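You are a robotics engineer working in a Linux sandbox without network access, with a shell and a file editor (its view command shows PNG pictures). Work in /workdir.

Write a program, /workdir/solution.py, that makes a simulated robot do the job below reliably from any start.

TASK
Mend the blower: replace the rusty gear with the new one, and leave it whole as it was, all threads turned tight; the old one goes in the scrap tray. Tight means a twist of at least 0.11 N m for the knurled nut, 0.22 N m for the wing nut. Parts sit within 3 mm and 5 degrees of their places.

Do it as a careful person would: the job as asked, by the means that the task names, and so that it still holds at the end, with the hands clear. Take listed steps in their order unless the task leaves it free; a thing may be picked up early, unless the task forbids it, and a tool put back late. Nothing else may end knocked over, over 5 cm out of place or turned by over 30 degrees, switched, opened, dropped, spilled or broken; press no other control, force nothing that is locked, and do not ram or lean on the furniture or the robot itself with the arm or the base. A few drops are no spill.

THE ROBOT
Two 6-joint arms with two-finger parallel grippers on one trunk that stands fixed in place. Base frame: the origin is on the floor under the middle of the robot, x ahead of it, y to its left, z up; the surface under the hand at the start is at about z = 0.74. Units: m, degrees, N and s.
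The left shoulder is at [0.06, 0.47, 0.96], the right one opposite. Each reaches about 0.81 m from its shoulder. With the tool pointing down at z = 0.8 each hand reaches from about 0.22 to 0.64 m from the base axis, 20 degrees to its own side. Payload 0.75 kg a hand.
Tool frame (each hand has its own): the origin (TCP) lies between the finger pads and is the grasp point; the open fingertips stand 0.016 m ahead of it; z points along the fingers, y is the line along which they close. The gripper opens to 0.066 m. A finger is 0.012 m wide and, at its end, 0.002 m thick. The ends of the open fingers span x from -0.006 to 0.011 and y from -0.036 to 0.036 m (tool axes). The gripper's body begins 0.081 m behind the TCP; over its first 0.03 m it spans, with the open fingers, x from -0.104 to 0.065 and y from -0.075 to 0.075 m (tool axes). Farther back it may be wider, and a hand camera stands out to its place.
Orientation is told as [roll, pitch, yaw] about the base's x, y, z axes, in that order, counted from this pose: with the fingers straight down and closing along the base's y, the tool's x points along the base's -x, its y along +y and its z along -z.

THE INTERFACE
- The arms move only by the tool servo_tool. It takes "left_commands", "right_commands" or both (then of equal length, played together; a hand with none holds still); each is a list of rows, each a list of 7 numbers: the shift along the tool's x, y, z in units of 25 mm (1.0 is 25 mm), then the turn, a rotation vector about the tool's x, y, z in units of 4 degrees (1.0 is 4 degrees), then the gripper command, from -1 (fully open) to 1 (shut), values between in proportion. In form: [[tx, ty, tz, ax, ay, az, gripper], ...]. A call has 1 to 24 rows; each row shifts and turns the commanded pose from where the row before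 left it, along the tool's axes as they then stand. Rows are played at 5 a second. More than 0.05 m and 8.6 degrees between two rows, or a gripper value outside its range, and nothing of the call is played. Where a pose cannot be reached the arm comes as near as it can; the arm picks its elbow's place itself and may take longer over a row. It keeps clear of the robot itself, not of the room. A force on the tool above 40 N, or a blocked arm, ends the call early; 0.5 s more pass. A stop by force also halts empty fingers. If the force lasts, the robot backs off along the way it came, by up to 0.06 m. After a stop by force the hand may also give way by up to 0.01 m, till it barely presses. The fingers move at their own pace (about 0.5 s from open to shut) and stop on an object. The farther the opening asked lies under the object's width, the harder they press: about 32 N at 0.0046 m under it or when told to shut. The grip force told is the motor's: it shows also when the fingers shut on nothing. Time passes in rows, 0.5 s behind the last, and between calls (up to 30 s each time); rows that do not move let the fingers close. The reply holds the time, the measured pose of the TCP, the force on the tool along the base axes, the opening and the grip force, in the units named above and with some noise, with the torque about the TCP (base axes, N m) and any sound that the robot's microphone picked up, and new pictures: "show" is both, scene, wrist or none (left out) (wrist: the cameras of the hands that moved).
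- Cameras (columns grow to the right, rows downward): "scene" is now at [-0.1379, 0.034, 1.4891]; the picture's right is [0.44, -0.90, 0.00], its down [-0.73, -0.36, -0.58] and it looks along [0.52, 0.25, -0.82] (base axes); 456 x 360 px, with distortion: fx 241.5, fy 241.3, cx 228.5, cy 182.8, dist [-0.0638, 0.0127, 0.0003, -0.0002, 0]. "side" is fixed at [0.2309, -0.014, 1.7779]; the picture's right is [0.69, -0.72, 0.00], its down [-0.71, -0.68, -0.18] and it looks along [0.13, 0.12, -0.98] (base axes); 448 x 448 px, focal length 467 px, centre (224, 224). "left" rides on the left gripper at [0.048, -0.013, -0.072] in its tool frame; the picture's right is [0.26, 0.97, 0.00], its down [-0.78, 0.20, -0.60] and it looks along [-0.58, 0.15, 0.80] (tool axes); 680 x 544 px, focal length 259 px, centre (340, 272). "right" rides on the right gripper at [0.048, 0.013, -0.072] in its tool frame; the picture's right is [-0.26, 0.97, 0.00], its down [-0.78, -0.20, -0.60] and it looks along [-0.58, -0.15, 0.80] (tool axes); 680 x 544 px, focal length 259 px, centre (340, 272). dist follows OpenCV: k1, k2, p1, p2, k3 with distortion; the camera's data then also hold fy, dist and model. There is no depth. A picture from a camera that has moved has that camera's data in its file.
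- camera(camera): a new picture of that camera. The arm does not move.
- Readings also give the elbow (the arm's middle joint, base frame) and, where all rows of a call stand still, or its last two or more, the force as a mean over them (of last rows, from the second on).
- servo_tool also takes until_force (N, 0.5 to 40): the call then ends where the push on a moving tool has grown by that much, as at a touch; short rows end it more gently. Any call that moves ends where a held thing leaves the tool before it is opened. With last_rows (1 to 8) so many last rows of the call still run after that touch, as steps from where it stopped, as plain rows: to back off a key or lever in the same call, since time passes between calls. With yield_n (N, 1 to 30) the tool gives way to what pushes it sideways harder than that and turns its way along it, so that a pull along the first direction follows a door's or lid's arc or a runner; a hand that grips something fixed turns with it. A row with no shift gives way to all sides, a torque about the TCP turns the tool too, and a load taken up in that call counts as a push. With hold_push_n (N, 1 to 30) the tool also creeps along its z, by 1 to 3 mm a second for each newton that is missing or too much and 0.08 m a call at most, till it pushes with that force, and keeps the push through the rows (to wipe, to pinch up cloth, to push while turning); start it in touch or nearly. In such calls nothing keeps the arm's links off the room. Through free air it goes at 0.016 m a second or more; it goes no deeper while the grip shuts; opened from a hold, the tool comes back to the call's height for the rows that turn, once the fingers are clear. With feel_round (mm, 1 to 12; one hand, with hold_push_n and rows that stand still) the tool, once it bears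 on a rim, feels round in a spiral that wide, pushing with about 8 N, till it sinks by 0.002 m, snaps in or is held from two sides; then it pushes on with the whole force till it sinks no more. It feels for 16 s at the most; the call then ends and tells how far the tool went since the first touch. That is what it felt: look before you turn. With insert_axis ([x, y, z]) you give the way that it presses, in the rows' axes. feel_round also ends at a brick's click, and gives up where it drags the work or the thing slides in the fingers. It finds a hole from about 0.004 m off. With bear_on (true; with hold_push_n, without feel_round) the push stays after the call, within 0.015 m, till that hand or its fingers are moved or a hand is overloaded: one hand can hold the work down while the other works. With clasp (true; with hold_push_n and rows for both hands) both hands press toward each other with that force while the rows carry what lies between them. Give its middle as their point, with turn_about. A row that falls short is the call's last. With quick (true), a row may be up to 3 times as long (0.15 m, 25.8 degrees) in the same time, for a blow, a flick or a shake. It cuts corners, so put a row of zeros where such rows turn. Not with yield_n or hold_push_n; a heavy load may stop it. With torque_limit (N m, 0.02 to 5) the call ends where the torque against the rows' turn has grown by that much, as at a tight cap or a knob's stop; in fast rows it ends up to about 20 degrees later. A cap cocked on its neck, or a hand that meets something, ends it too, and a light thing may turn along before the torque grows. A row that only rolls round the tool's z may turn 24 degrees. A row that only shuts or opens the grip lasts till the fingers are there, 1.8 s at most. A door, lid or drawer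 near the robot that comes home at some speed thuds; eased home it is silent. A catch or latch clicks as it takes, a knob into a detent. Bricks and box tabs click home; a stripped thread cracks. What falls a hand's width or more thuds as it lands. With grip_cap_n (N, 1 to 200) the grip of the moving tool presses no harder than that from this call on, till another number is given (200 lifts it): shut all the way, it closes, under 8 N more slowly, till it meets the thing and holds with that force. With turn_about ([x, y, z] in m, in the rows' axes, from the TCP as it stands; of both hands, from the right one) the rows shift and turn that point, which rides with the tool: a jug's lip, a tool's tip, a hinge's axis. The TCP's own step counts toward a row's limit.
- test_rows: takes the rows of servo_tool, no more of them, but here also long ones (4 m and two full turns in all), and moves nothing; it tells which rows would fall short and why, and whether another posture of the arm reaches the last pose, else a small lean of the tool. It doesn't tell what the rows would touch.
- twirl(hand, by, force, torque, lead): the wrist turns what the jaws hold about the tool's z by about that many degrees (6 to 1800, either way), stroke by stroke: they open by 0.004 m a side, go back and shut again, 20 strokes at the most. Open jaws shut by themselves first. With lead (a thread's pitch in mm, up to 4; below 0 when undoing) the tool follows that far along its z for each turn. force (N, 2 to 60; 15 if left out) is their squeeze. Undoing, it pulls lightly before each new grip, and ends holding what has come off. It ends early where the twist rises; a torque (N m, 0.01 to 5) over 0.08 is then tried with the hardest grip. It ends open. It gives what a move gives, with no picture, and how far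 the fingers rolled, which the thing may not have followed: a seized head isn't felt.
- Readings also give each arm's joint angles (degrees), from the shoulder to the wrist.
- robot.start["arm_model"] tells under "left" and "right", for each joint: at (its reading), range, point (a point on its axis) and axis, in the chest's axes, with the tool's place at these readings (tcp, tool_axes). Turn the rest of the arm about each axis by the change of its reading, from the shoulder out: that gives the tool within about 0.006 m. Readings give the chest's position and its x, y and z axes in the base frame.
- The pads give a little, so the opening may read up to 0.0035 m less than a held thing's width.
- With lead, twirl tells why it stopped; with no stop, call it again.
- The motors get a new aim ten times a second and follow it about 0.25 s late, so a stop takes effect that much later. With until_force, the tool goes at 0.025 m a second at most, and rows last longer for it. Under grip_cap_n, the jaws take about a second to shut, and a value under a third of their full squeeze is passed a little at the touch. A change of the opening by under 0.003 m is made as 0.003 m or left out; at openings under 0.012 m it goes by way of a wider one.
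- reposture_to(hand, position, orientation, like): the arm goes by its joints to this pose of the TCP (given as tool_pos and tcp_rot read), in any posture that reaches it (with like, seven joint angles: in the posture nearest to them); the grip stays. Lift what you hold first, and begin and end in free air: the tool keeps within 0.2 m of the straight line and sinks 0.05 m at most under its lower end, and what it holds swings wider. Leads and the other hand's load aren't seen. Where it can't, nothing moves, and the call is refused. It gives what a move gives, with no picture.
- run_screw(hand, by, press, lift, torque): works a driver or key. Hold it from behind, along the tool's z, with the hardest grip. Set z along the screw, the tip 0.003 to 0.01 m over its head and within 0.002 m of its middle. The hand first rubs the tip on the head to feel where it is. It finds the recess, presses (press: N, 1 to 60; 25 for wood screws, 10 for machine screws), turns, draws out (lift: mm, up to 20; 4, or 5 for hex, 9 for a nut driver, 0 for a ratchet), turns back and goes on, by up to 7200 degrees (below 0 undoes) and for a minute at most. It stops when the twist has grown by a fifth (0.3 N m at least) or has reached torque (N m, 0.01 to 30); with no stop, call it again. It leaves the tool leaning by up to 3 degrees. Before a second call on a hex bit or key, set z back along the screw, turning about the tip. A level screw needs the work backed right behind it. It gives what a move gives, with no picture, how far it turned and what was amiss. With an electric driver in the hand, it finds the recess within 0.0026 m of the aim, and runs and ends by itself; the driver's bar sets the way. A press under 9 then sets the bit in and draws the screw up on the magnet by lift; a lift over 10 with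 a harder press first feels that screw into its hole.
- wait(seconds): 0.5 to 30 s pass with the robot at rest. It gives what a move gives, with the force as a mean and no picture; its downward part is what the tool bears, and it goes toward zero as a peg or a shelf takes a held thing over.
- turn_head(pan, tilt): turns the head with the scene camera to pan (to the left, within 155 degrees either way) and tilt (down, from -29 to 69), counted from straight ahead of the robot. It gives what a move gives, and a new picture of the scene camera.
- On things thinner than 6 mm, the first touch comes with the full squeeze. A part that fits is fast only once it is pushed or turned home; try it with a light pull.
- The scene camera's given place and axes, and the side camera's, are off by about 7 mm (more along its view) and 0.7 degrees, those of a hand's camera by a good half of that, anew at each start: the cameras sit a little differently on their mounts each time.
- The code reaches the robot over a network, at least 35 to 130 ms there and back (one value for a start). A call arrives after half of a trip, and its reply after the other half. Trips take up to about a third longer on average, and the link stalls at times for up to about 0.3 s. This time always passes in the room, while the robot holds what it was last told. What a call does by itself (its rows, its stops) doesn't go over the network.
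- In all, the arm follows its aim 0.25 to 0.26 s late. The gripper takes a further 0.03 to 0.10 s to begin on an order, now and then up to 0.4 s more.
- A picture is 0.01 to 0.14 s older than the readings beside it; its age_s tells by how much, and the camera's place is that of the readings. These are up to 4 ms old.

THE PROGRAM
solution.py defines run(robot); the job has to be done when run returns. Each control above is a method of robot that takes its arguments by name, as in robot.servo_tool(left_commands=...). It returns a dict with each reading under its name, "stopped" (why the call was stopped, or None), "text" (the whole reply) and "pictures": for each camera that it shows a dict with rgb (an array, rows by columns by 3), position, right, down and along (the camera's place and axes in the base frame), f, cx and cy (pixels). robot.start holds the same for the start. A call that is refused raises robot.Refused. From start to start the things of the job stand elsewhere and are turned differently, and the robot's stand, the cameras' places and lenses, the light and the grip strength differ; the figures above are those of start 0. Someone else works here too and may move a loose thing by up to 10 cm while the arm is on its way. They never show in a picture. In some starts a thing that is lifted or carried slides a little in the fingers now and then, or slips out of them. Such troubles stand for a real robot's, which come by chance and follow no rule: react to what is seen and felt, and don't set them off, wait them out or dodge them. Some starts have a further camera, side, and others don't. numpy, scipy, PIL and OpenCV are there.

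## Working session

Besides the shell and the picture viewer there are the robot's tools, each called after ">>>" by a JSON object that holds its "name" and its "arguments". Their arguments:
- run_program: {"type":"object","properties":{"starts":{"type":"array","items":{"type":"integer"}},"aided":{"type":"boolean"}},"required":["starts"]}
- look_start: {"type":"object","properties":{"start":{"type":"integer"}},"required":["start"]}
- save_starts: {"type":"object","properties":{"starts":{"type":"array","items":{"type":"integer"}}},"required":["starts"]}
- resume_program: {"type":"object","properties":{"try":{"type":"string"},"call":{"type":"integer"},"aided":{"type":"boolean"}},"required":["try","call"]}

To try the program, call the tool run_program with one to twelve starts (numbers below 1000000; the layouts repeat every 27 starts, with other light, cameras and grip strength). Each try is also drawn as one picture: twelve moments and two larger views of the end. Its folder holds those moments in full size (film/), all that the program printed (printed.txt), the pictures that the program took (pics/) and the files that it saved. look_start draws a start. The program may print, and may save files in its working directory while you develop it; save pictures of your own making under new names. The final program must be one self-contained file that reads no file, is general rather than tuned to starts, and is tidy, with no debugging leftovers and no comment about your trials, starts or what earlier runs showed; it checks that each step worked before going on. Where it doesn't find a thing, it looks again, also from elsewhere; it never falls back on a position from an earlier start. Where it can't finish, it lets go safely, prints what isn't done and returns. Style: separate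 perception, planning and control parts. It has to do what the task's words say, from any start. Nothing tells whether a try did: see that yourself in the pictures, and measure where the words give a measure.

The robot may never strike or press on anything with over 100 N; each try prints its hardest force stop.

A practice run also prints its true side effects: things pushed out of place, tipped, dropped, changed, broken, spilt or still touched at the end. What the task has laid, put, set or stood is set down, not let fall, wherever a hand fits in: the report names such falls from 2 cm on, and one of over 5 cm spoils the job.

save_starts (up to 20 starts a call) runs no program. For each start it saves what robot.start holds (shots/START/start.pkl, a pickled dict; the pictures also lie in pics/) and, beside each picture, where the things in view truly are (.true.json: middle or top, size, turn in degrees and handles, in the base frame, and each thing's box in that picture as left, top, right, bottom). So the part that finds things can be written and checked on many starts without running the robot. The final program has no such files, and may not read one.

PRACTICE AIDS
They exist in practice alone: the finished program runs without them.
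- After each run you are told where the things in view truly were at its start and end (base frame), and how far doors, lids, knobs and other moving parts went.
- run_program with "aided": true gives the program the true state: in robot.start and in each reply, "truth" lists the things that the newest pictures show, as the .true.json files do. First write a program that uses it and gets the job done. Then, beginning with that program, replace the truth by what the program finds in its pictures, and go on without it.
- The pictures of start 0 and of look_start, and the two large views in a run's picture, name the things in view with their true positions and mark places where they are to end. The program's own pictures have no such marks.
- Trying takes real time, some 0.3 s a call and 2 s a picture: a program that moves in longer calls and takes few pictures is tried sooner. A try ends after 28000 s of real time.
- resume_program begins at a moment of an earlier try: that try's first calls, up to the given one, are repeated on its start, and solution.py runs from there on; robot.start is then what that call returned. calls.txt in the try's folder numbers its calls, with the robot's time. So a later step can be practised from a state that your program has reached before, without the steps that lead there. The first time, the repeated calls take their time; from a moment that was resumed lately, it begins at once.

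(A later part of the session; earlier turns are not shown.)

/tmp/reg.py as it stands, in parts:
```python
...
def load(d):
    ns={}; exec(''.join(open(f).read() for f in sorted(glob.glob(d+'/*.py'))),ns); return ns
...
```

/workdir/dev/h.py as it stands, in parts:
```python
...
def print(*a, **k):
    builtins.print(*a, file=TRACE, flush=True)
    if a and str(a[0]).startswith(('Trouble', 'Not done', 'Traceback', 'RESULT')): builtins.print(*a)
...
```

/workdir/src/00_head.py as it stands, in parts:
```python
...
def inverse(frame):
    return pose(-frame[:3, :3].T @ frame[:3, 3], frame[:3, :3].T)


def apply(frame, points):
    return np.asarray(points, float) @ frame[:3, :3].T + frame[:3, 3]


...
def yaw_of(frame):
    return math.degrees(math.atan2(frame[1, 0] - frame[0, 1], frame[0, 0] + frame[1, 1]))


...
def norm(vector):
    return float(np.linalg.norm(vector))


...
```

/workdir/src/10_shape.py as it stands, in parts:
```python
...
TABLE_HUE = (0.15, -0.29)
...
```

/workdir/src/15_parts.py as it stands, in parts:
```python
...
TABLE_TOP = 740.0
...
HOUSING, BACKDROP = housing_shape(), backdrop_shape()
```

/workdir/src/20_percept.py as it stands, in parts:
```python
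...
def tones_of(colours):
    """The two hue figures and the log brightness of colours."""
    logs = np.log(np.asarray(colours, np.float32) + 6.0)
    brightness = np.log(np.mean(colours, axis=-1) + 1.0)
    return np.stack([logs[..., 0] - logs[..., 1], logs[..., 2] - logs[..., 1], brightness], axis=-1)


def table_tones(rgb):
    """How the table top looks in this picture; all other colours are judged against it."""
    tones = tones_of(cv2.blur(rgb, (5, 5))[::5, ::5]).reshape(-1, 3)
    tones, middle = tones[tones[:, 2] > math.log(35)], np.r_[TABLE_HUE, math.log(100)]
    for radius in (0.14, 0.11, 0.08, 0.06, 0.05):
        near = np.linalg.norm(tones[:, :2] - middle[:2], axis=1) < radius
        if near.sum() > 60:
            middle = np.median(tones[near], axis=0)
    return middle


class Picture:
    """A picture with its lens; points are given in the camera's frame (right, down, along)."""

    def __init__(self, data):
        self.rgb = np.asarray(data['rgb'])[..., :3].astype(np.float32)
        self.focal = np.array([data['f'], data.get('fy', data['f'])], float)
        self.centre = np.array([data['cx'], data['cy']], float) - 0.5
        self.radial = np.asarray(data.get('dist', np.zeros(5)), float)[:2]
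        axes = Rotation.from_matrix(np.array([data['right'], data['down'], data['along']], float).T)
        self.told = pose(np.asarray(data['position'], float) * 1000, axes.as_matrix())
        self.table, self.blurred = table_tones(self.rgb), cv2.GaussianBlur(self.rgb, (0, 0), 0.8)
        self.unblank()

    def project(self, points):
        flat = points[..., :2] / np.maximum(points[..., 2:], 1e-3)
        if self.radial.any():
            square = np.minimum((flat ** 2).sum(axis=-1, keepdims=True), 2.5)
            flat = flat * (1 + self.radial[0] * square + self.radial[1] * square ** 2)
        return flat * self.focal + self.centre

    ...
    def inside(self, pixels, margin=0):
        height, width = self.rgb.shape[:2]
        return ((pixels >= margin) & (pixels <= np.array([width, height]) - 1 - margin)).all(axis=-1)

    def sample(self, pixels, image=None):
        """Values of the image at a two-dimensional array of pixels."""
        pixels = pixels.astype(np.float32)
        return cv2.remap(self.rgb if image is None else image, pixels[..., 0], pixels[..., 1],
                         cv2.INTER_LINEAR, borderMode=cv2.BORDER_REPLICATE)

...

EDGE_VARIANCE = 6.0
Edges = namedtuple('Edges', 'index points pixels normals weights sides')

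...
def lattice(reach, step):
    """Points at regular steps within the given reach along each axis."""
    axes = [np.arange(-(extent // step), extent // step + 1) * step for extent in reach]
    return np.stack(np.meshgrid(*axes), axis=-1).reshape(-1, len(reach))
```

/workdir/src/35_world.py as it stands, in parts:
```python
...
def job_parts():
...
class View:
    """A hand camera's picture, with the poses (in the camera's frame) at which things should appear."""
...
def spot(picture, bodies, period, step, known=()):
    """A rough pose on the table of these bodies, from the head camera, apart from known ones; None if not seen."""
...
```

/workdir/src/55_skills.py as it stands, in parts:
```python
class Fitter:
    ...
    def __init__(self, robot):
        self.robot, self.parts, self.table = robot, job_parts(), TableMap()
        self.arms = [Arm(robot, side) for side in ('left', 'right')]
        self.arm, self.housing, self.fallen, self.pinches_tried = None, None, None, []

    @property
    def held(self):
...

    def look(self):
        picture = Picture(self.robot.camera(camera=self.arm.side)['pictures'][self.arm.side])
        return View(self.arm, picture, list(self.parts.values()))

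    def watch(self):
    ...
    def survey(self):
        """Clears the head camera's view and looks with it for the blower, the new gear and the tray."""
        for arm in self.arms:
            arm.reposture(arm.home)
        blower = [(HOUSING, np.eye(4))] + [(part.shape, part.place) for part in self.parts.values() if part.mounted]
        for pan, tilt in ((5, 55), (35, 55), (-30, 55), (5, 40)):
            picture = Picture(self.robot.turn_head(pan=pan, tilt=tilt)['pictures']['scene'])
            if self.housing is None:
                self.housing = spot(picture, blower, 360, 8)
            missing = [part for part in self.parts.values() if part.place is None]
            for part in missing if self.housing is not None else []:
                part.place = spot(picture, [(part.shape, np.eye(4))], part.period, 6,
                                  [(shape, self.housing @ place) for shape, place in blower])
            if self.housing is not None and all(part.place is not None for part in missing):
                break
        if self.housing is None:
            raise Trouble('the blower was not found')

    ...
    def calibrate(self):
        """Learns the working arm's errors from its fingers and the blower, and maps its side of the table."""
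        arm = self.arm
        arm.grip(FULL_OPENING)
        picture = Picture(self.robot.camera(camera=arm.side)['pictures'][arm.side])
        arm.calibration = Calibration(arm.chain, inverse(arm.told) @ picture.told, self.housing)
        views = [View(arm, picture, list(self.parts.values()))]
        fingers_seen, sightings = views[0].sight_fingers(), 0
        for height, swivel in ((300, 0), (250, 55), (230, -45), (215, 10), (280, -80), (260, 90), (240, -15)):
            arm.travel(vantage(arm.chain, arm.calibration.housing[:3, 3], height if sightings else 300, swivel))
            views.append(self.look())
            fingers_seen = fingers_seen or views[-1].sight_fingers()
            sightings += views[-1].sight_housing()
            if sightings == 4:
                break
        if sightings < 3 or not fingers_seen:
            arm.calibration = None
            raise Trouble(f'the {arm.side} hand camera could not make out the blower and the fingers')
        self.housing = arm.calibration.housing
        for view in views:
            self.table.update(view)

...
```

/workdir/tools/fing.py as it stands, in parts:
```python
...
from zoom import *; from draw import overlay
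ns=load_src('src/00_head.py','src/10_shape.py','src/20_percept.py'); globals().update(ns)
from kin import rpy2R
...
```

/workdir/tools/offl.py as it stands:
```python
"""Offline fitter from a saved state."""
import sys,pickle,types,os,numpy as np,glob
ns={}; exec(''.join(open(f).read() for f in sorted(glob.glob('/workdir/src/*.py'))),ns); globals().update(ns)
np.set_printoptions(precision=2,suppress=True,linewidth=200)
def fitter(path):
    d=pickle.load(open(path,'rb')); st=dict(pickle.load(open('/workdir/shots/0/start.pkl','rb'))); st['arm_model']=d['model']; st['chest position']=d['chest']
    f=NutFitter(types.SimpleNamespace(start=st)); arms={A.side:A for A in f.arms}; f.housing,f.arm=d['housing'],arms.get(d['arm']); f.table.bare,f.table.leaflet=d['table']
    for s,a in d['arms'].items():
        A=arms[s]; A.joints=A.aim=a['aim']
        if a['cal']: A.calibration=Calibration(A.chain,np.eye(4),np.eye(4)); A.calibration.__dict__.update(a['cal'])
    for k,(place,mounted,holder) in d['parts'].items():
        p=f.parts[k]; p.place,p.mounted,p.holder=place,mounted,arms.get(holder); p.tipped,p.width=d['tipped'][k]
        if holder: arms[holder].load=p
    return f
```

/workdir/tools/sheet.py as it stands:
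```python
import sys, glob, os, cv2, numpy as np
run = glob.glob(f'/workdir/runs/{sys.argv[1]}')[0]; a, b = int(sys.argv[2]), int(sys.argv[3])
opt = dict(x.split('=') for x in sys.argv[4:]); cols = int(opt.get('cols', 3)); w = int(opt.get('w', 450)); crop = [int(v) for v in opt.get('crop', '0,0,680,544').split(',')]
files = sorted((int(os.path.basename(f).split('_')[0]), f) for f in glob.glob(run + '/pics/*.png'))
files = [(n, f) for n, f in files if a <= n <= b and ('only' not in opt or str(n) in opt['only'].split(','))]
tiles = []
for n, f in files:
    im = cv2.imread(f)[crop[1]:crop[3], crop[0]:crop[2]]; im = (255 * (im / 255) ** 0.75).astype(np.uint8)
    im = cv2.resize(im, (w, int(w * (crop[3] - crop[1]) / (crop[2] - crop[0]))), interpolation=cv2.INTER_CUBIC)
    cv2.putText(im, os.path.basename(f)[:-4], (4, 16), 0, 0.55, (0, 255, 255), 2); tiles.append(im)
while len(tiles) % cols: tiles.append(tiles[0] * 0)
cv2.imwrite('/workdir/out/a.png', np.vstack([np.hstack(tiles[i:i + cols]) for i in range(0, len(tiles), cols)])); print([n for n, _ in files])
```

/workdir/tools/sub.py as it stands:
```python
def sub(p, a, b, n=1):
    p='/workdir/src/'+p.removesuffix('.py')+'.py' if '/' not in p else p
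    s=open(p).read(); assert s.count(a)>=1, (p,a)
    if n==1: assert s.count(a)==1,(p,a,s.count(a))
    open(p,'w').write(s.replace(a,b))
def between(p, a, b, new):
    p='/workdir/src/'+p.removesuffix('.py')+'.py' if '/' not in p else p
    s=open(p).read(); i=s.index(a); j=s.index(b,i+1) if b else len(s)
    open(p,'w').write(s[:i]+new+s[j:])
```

View /workdir/out/a.png

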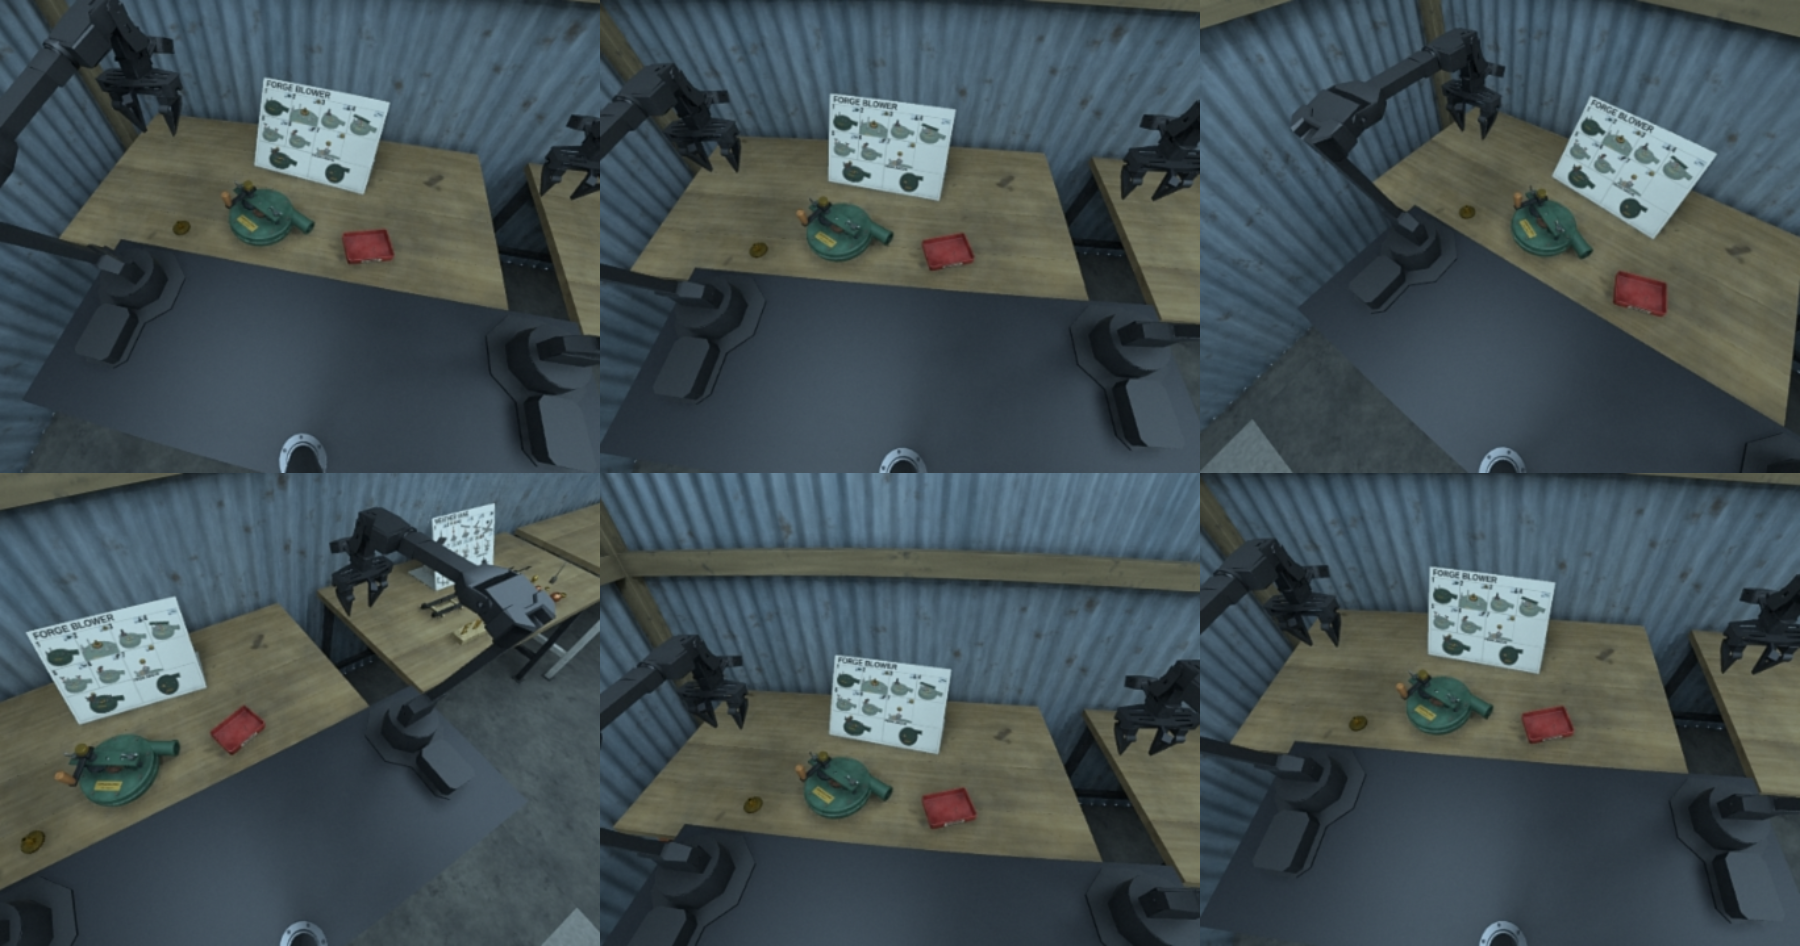

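```bash
cd /workdir && export PYTHONPATH=tools:$PYTHONPATH && grep -n "TABLE_HUE" -A22 src/10_shape.py src/00_head.py | head -60; python - <<'EOF'
from offl import *
for n in (3,4,5,6):
    rgb=cv2.imread(f'runs/069_start2035/pics/{n:03d}_scene.png')[...,::-1].astype(np.float32)
    print(n,table_tones(rgb), TABLE_HUE)
rgb=cv2.imread(f'runs/069_start2035/pics/003_scene.png')[...,::-1].astype(np.float32)
print(np.median(tones_of(rgb[150:210,290:340]).reshape(-1,3),axis=0), np.median(rgb[150:210,290:340].reshape(-1,3),axis=0))
for s in ('left','right'):
    rgb=cv2.imread(f'runs/069_start2035/pics/000_{s}.png')[...,::-1].astype(np.float32); print(s,table_tones(rgb))
EOF
```

```text
src/10_shape.py:9:TABLE_HUE = (0.15, -0.29)
src/10_shape.py-10-MATERIALS = {
src/10_shape.py-11-    'table': (0.0, 0.0, 0.08, 0.3, 1.6), 'green': (-0.39, 0.13, 0.12, 0.15, 1.4),
src/10_shape.py-12-    'label': (0.03, -0.34, 0.13, 0.4, 1.8), 'bolt': (-0.10, 0.21, 0.13, 0.15, 2.0),
src/10_shape.py-13-    'steel': (-0.14, 0.26, 0.10, 0.15, 2.5), 'iron': (-0.15, 0.29, 0.10, 0.05, 1.0),
src/10_shape.py-14-    'brass': (0.05, -0.46, 0.17, 0.15, 2.8), 'rust': (0.13, 0.08, 0.12, 0.15, 1.2),
src/10_shape.py-15-    'handle': (0.27, -0.2, 0.15, 0.2, 1.8), 'red': (0.75, 0.3, 0.25, 0.2, 1.6),
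src/10_shape.py-16-    'paper': (-0.11, 0.18, 0.07, 1.3, 4.0), 'finger': (-0.15, 0.26, 0.12, 0.01, 0.45),
src/10_shape.py-17-    'mirror': (-0.08, 0.06, 1.0, 0.15, 1.3), 'hole': (0.0, 0.0, 9.0, 0.01, 9.0), 'unknown': (0.0, 0.0, 9.0, 0.01, 9.0),
src/10_shape.py-18-}
src/10_shape.py-19-MATERIAL = {name: index for index, name in enumerate(MATERIALS)}
src/10_shape.py-20-LOOKS = np.array(list(MATERIALS.values()))
src/10_shape.py-21-
src/10_shape.py-22-
src/10_shape.py-23-class Shape:
src/10_shape.py-24-    """A rigid body: convex solids, which hide things, and the edges that show in a picture."""
src/10_shape.py-25-
src/10_shape.py-26-    def __init__(self):
src/10_shape.py-27-        self.solids, self.cones = [], []
src/10_shape.py-28-        self.corners, self.points, self.steps = np.zeros((3, 0, 3))
src/10_shape.py-29-
src/10_shape.py-30-    def solid(self, corners, material):
src/10_shape.py-31-        corners = np.asarray(corners, float)
3 [ 0.15 -0.29  4.61] (0.15, -0.29)
4 [ 0.15 -0.29  4.61] (0.15, -0.29)
5 [ 0.15 -0.29  4.61] (0.15, -0.29)
6 [ 0.15 -0.29  4.61] (0.15, -0.29)
[ 0.   -0.19  4.56] [101. 101.  82.]
left [ 0.16 -0.28  4.45]
right [ 0.14 -0.27  4.69]
```

>>> {"name": "save_starts", "arguments": {"starts": [3000,3001,3002,3003,3004,3005,3006,3007,3008,3009,3010,3011,3012,3013,3014,3015,3016,3017,3018,2035]}}

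```text
shots/3000: start.pkl, pics/000_scene.true.json, pics/000_right.true.json, pics/000_left.true.json, pics/000_side.true.json
shots/3001: start.pkl, pics/000_scene.true.json, pics/000_right.true.json, pics/000_left.true.json, pics/000_side.true.json
shots/3002: start.pkl, pics/000_scene.true.json, pics/000_right.true.json, pics/000_left.true.json, pics/000_side.true.json
shots/3003: start.pkl, pics/000_scene.true.json, pics/000_right.true.json, pics/000_left.true.json, pics/000_side.true.json
shots/3004: start.pkl, pics/000_scene.true.json, pics/000_right.true.json, pics/000_left.true.json, pics/000_side.true.json
shots/3005: start.pkl, pics/000_scene.true.json, pics/000_right.true.json, pics/000_left.true.json, pics/000_side.true.json
shots/3006: start.pkl, pics/000_scene.true.json, pics/000_right.true.json, pics/000_left.true.json, pics/000_side.true.json
shots/3007: start.pkl, pics/000_scene.true.json, pics/000_right.true.json, pics/000_left.true.json, pics/000_side.true.json
shots/3008: start.pkl, pics/000_scene.true.json, pics/000_right.true.json, pics/000_left.true.json, pics/000_side.true.json
shots/3009: start.pkl, pics/000_scene.true.json, pics/000_right.true.json, pics/000_left.true.json, pics/000_side.true.json
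shots/3010: start.pkl, pics/000_scene.true.json, pics/000_right.true.json, pics/000_left.true.json, pics/000_side.true.json
shots/3011: start.pkl, pics/000_scene.true.json, pics/000_right.true.json, pics/000_left.true.json, pics/000_side.true.json
shots/3012: start.pkl, pics/000_scene.true.json, pics/000_right.true.json, pics/000_left.true.json, pics/000_side.true.json
shots/3013: start.pkl, pics/000_scene.true.json, pics/000_right.true.json, pics/000_left.true.json, pics/000_side.true.json
shots/3014: start.pkl, pics/000_scene.true.json, pics/000_right.true.json, pics/000_left.true.json, pics/000_side.true.json
shots/3015: start.pkl, pics/000_scene.true.json, pics/000_right.true.json, pics/000_left.true.json, pics/000_side.true.json
shots/3016: start.pkl, pics/000_scene.true.json, pics/000_right.true.json, pics/000_left.true.json, pics/000_side.true.json
shots/3017: start.pkl, pics/000_scene.true.json, pics/000_right.true.json, pics/000_left.true.json, pics/000_side.true.json
shots/3018: start.pkl, pics/000_scene.true.json, pics/000_right.true.json, pics/000_left.true.json, pics/000_side.true.json
shots/2035: start.pkl, pics/000_scene.true.json, pics/000_right.true.json, pics/000_left.true.json, pics/000_side.true.json
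```

```bash
cd /workdir && export PYTHONPATH=tools:$PYTHONPATH && cat > /tmp/t5.py <<'EOF'
from offl import *
import json
def pic(f):
    d=json.load(open(f[:-3]+'json')); d['rgb']=cv2.imread(f)[...,::-1]; return Picture(d)
def truehue(p):
    pts=np.array([420,50,740])+lattice((130,420,0),10)
    a=apply(inverse(p.told),pts); px=p.project(a); ok=p.inside(px,3)&(a[:,2]>20)
    if ok.sum()<100: return None
    c=p.sample(px[ok][None],p.blurred)[0]; t=tones_of(c); t=t[(t[:,2]>math.log(35))&(t[:,0]-t[:,1]>0.1)]
    if len(t)<50: return None
    m=np.median(t,axis=0)
    for r in (0.1,0.06): m=np.median(t[np.linalg.norm(t[:,:2]-m[:2],axis=1)<r],axis=0)
    return m
if __name__=='__main__':
  rows={c:{} for c in ('scene','left','right')}
  for d in sorted(glob.glob('shots/*'))+sorted(glob.glob('runs/*start*')):
    s=d.split('start')[-1] if 'start' in d else d.split('/')[-1]
    for c in rows:
        f=f'{d}/pics/000_{c}.png'
        if s in rows[c] or not os.path.exists(f): continue
        p=pic(f); m=truehue(p)
        if m is not None: rows[c][s]=np.r_[m,p.table]
  for c,r in rows.items():
    A=np.array(list(r.values())); print(c,len(A),'mean',A[:,:3].mean(0),'sd',A[:,:3].std(0),'min',A[:,:3].min(0),'max',A[:,:3].max(0))
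    for s,v in r.items():
        if norm(v[:2]-TABLE_HUE)>0.1 or norm(v[:2]-v[3:5])>0.03: print('   ',s,v, round(norm(v[:2]-TABLE_HUE),2))
EOF
python /tmp/t5.py
```

```text
scene 96 mean [ 0.15 -0.29  4.56] sd [0.03 0.03 0.09] min [-0.   -0.38  4.28] max [ 0.22 -0.19  4.77]
    2035 [-0.   -0.19  4.53  0.15 -0.29  4.61] 0.18
left 96 mean [ 0.15 -0.29  4.58] sd [0.03 0.03 0.11] min [ 0.06 -0.34  4.32] max [ 0.22 -0.2   4.91]
    2 [ 0.07 -0.22  4.87  0.07 -0.23  4.87] 0.1
right 96 mean [ 0.15 -0.29  4.59] sd [0.03 0.03 0.12] min [ 0.05 -0.38  4.17] max [ 0.22 -0.2   5.06]
    28 [ 0.1  -0.2   5.06  0.1  -0.2   5.07] 0.1
    52 [ 0.05 -0.21  4.68  0.05 -0.21  4.7 ] 0.13
```

```bash
cd /workdir && export PYTHONPATH=tools:$PYTHONPATH && grep -n "Picture(" src/*.py; python - <<'EOF'
from sub import *
P='20_percept'
sub(P,'''def table_tones(rgb):
    """How the table top looks in this picture; all other colours are judged against it."""''','''def table_tones(rgb, hue):
    """How the table top, which has about this hue, looks in a picture; all other colours are judged against it."""''')
sub(P,"np.r_[TABLE_HUE, math.log(100)]","np.r_[hue, math.log(100)]")
sub(P,"    def __init__(self, data):","    def __init__(self, data, hue=TABLE_HUE):")
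sub(P,"table_tones(self.rgb), cv2","table_tones(self.rgb, hue), cv2")
sub(P,'''EDGE_VARIANCE = 6.0
''','''def table_hue(data):
    """The hue that a camera's colour cast gives the table, from a picture of the space in front of the robot."""
    picture = Picture(data)
    ahead = apply(inverse(picture.told), lattice((130, 420, 0), 10) + (420, 0, TABLE_TOP))
    pixels = picture.project(ahead)
    tones = tones_of(picture.sample(pixels[None], picture.blurred)[0])
    wood = picture.inside(pixels, 3) & (ahead[:, 2] > 20) & (tones[:, 2] > math.log(35)) & (tones[:, 0] > tones[:, 1] + 0.1)
    return np.median(tones[wood, :2], axis=0) if wood.sum() > 50 else TABLE_HUE


EDGE_VARIANCE = 6.0
''')
S='55_skills'
sub(S,'''        self.arm, self.housing, self.fallen, self.pinches_tried = None, None, None, []
''','''        self.arm, self.housing, self.fallen, self.pinches_tried = None, None, None, []
        self.hues = {camera: table_hue(robot.start['pictures'][camera]) for camera in ('scene', 'left', 'right')}
''')
sub(S,'''    def look(self):
        picture = Picture(self.robot.camera(camera=self.arm.side)['pictures'][self.arm.side])
        return View(self.arm, picture, list(self.parts.values()))
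''','''    def picture(self, reply, camera):
        return Picture(reply['pictures'][camera], self.hues[camera])

    def look(self):
        picture = self.picture(self.robot.camera(camera=self.arm.side), self.arm.side)
        return View(self.arm, picture, list(self.parts.values()))
''')
sub(S,"Picture(self.robot.turn_head(pan=pan, tilt=tilt)['pictures']['scene'])","self.picture(self.robot.turn_head(pan=pan, tilt=tilt), 'scene')")
sub(S,"Picture(self.robot.camera(camera=arm.side)['pictures'][arm.side])","self.picture(self.robot.camera(camera=arm.side), arm.side)")
EOF
cat > /tmp/t6.py <<'EOF'
import sys; sys.path.insert(0,'/tmp')
from t5 import *
def data(f):
    d=json.load(open(f[:-3]+'json')); d['rgb']=cv2.imread(f)[...,::-1]; return d
done=set(); errs=[]
for d in sorted(glob.glob('shots/*'))+sorted(glob.glob('runs/*start*')):
    s=d.split('start')[-1] if 'start' in d else d.split('/')[-1]
    for c in ('scene','left','right'):
        f=f'{d}/pics/000_{c}.png'
        if (s,c) in done or not os.path.exists(f): continue
        done.add((s,c)); D=data(f); h=table_hue(D); m=truehue(Picture(D)); errs.append(norm(h-m[:2]))
        if errs[-1]>0.02 or h is TABLE_HUE: print(s,c,h,m)
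print(len(errs),max(errs))
h=table_hue(data('runs/069_start2035/pics/000_scene.png')); P=job_parts()
blower = [(HOUSING, np.eye(4))] + [(part.shape, part.place) for part in P.values() if part.mounted]
for n in (3,4,5,6):
    p=Picture(data(f'runs/069_start2035/pics/{n:03d}_scene.png'),h); H=spot(p,blower,360,8); print(p.table,H[:3,3],yaw_of(H))
    for k in ('new','tray'):
        r=spot(p,[(P[k].shape,np.eye(4))],P[k].period,6,[(s,H@pl) for s,pl in blower]); print('   ',k,None if r is None else (r[:3,3],yaw_of(r)))
print(pickle.load(open('shots/2035/start.pkl','rb'))['pictures'].keys())
EOF
python /tmp/t6.py
```

```text
src/55_skills.py:22:        picture = Picture(self.robot.camera(camera=self.arm.side)['pictures'][self.arm.side])
src/55_skills.py:39:            picture = Picture(self.robot.turn_head(pan=pan, tilt=tilt)['pictures']['scene'])
src/55_skills.py:69:        picture = Picture(self.robot.camera(camera=arm.side)['pictures'][arm.side])
288 0.007774922996759415
[-0.   -0.2   4.53] [396. 240. 740.] -120.00000000000004
    new (array([318., 492., 740.]), 0.0)
    tray (array([360., -96., 740.]), 108.0)
[-0.   -0.2   4.51] [396. 248. 740.] -120.00000000000004
    new (array([318., 504., 740.]), 0.0)
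    tray (array([354., -84., 740.]), 108.0)
[-0.01 -0.2   4.54] [388. 232. 740.] -120.00000000000004
    new (array([306., 486., 740.]), 0.0)
    tray (array([ 354., -102.,  740.]), 108.00000000000001)
[-0.01 -0.19  4.5 ] [396. 240. 740.] -120.00000000000004
    new (array([318., 498., 740.]), 0.0)
    tray (array([360., -96., 740.]), 108.00000000000001)
dict_keys(['scene', 'right', 'left', 'side'])
```

```bash
cd /workdir && export PYTHONPATH=tools:$PYTHONPATH && ls runs/069_start2051/pics | grep png | awk -F_ '$1>=1050' | tr '\n' ' '; python tools/sheet.py 069_start2051 1080 1200 cols=5 w=380
```

```text
1058_left.png 1060_left.png 1069_left.png 1071_left.png 1080_left.png 1088_left.png 1098_left.png 1100_left.png 1111_left.png 1120_left.png 1122_left.png 1132_left.png 1134_left.png 1145_left.png 1147_left.png 1167_left.png 1173_left.png 1176_left.png 1182_left.png 1194_left.png 1203_left.png 1206_left.png 1210_left.png 1216_left.png 1268_left.png 1333_left.png 1335_left.png 1339_left.png 1344_left.png 1351_left.png 1358_left.png 1360_left.png 1364_left.png 1371_left.png 1376_left.png 1378_left.png 1382_left.png 1388_left.png 1440_left.png 1497_left.png 1499_left.png 1503_left.png 1509_left.png 1516_left.png [1080, 1088, 1098, 1100, 1111, 1120, 1122, 1132, 1134, 1145, 1147, 1167, 1173, 1176, 1182, 1194]
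```

View /workdir/out/a.png

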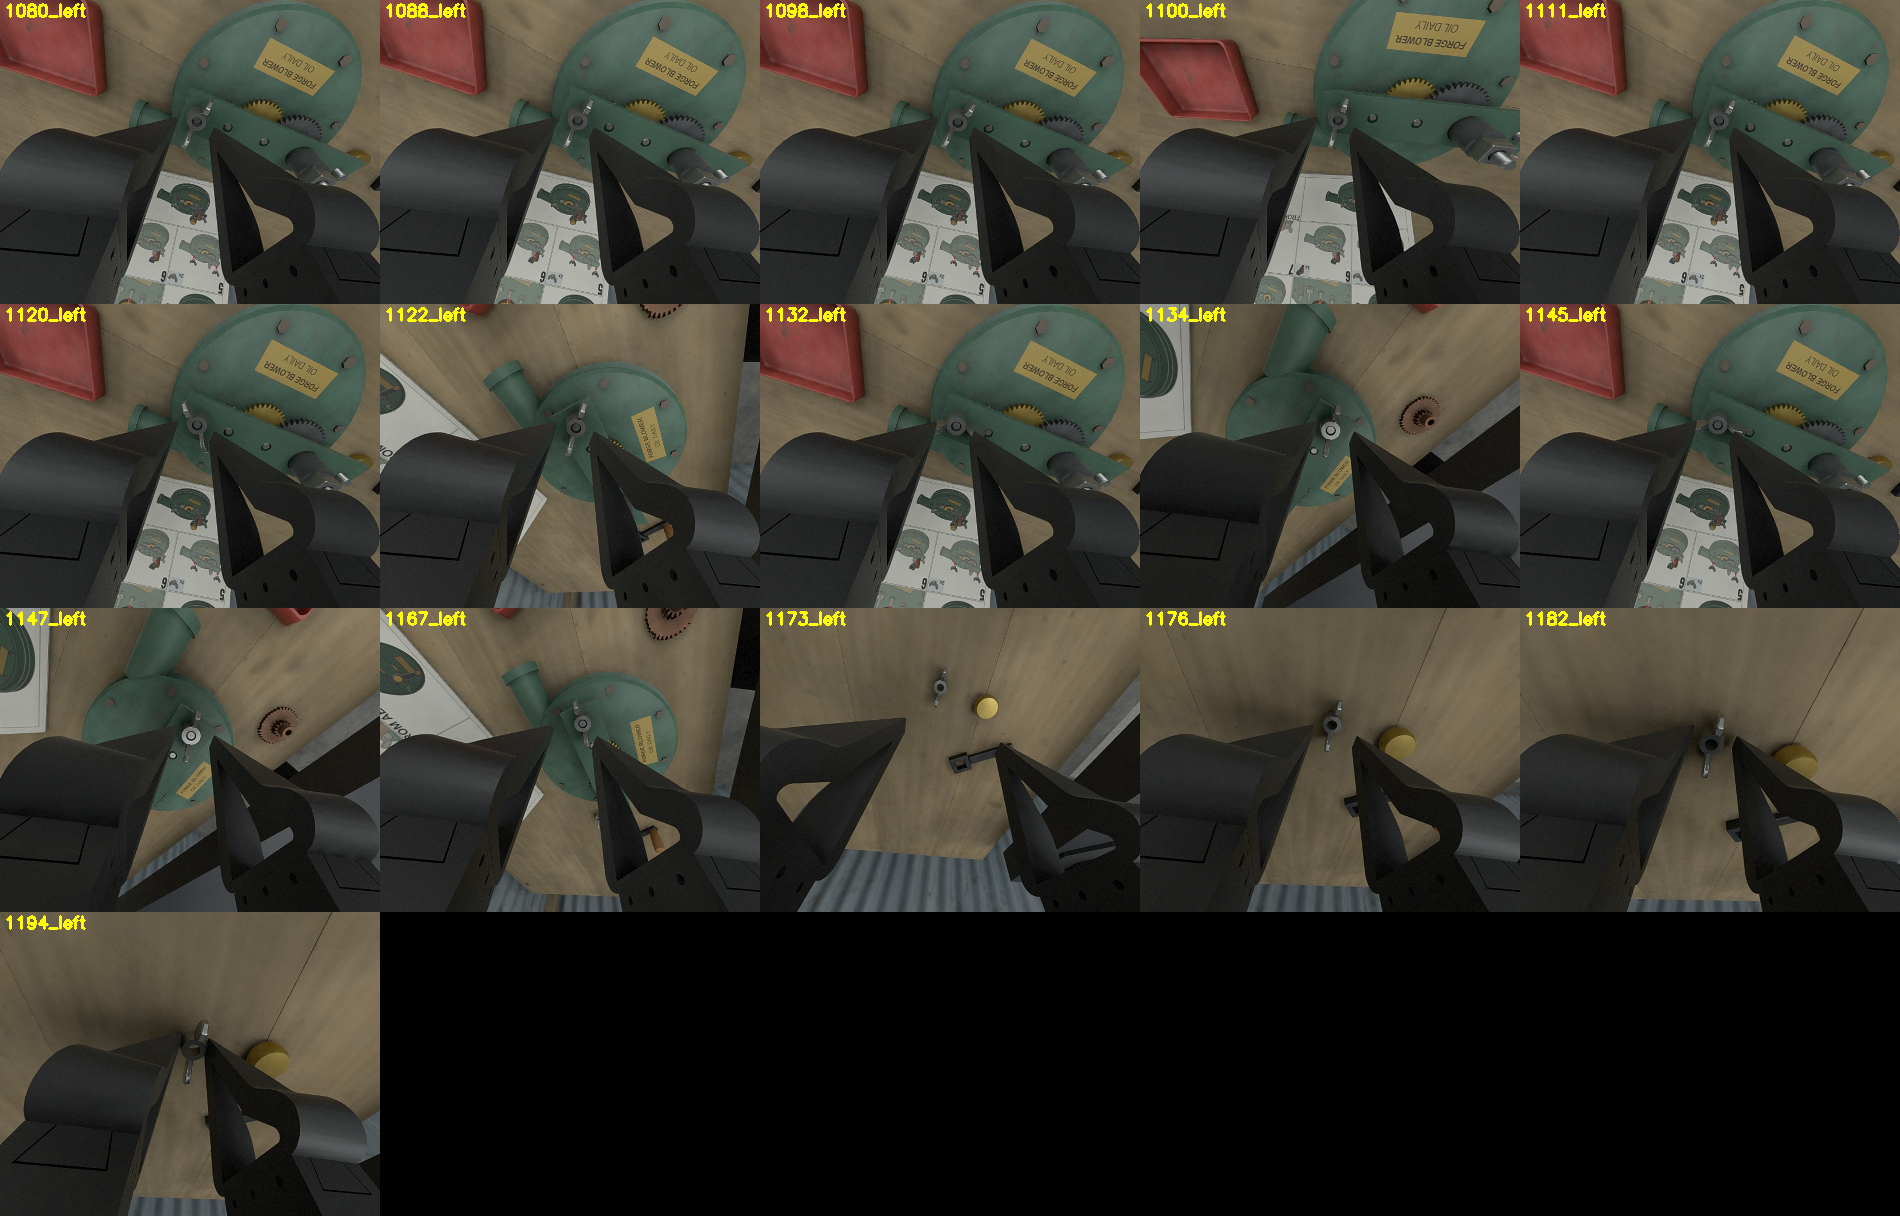

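```bash
cd /workdir && export PYTHONPATH=tools:$PYTHONPATH && python tools/sheet.py 069_start2051 1200 1520 cols=5 w=380 crop=140,80,540,400; sed -n '1120,1150p' runs/069_start2051/calls.txt | tr '\n' ';'
```

```text
[1203, 1206, 1210, 1216, 1268, 1333, 1335, 1339, 1344, 1351, 1358, 1360, 1364, 1371, 1376, 1378, 1382, 1388, 1440, 1497, 1499, 1503, 1509, 1516]
1120 1258.1 s servo_tool;1121 1258.9 s servo_tool;1122 1259.7 s servo_tool;1123 1259.7 s camera;1124 1260.9 s servo_tool;1125 1261.7 s servo_tool;1126 1262.6 s servo_tool;1127 1263.4 s servo_tool;1128 1264.2 s servo_tool;1129 1265.0 s servo_tool;1130 1266.0 s servo_tool;1131 1266.8 s servo_tool;1132 1267.9 s servo_tool;1133 1269.3 s servo_tool;1134 1269.4 s camera;1135 1271.8 s servo_tool;1136 1272.8 s servo_tool;1137 1273.9 s servo_tool;1138 1275.5 s servo_tool;1139 1276.3 s reposture_to;1140 1277.7 s servo_tool;1141 1283.1 s servo_tool;1142 1284.3 s servo_tool;1143 1284.3 s camera;1144 1291.7 s servo_tool;1145 1293.1 s servo_tool;1146 1293.2 s camera;1147 1294.6 s servo_tool;1148 1299.0 s servo_tool;1149 1300.5 s servo_tool;1150 1300.5 s camera;
```

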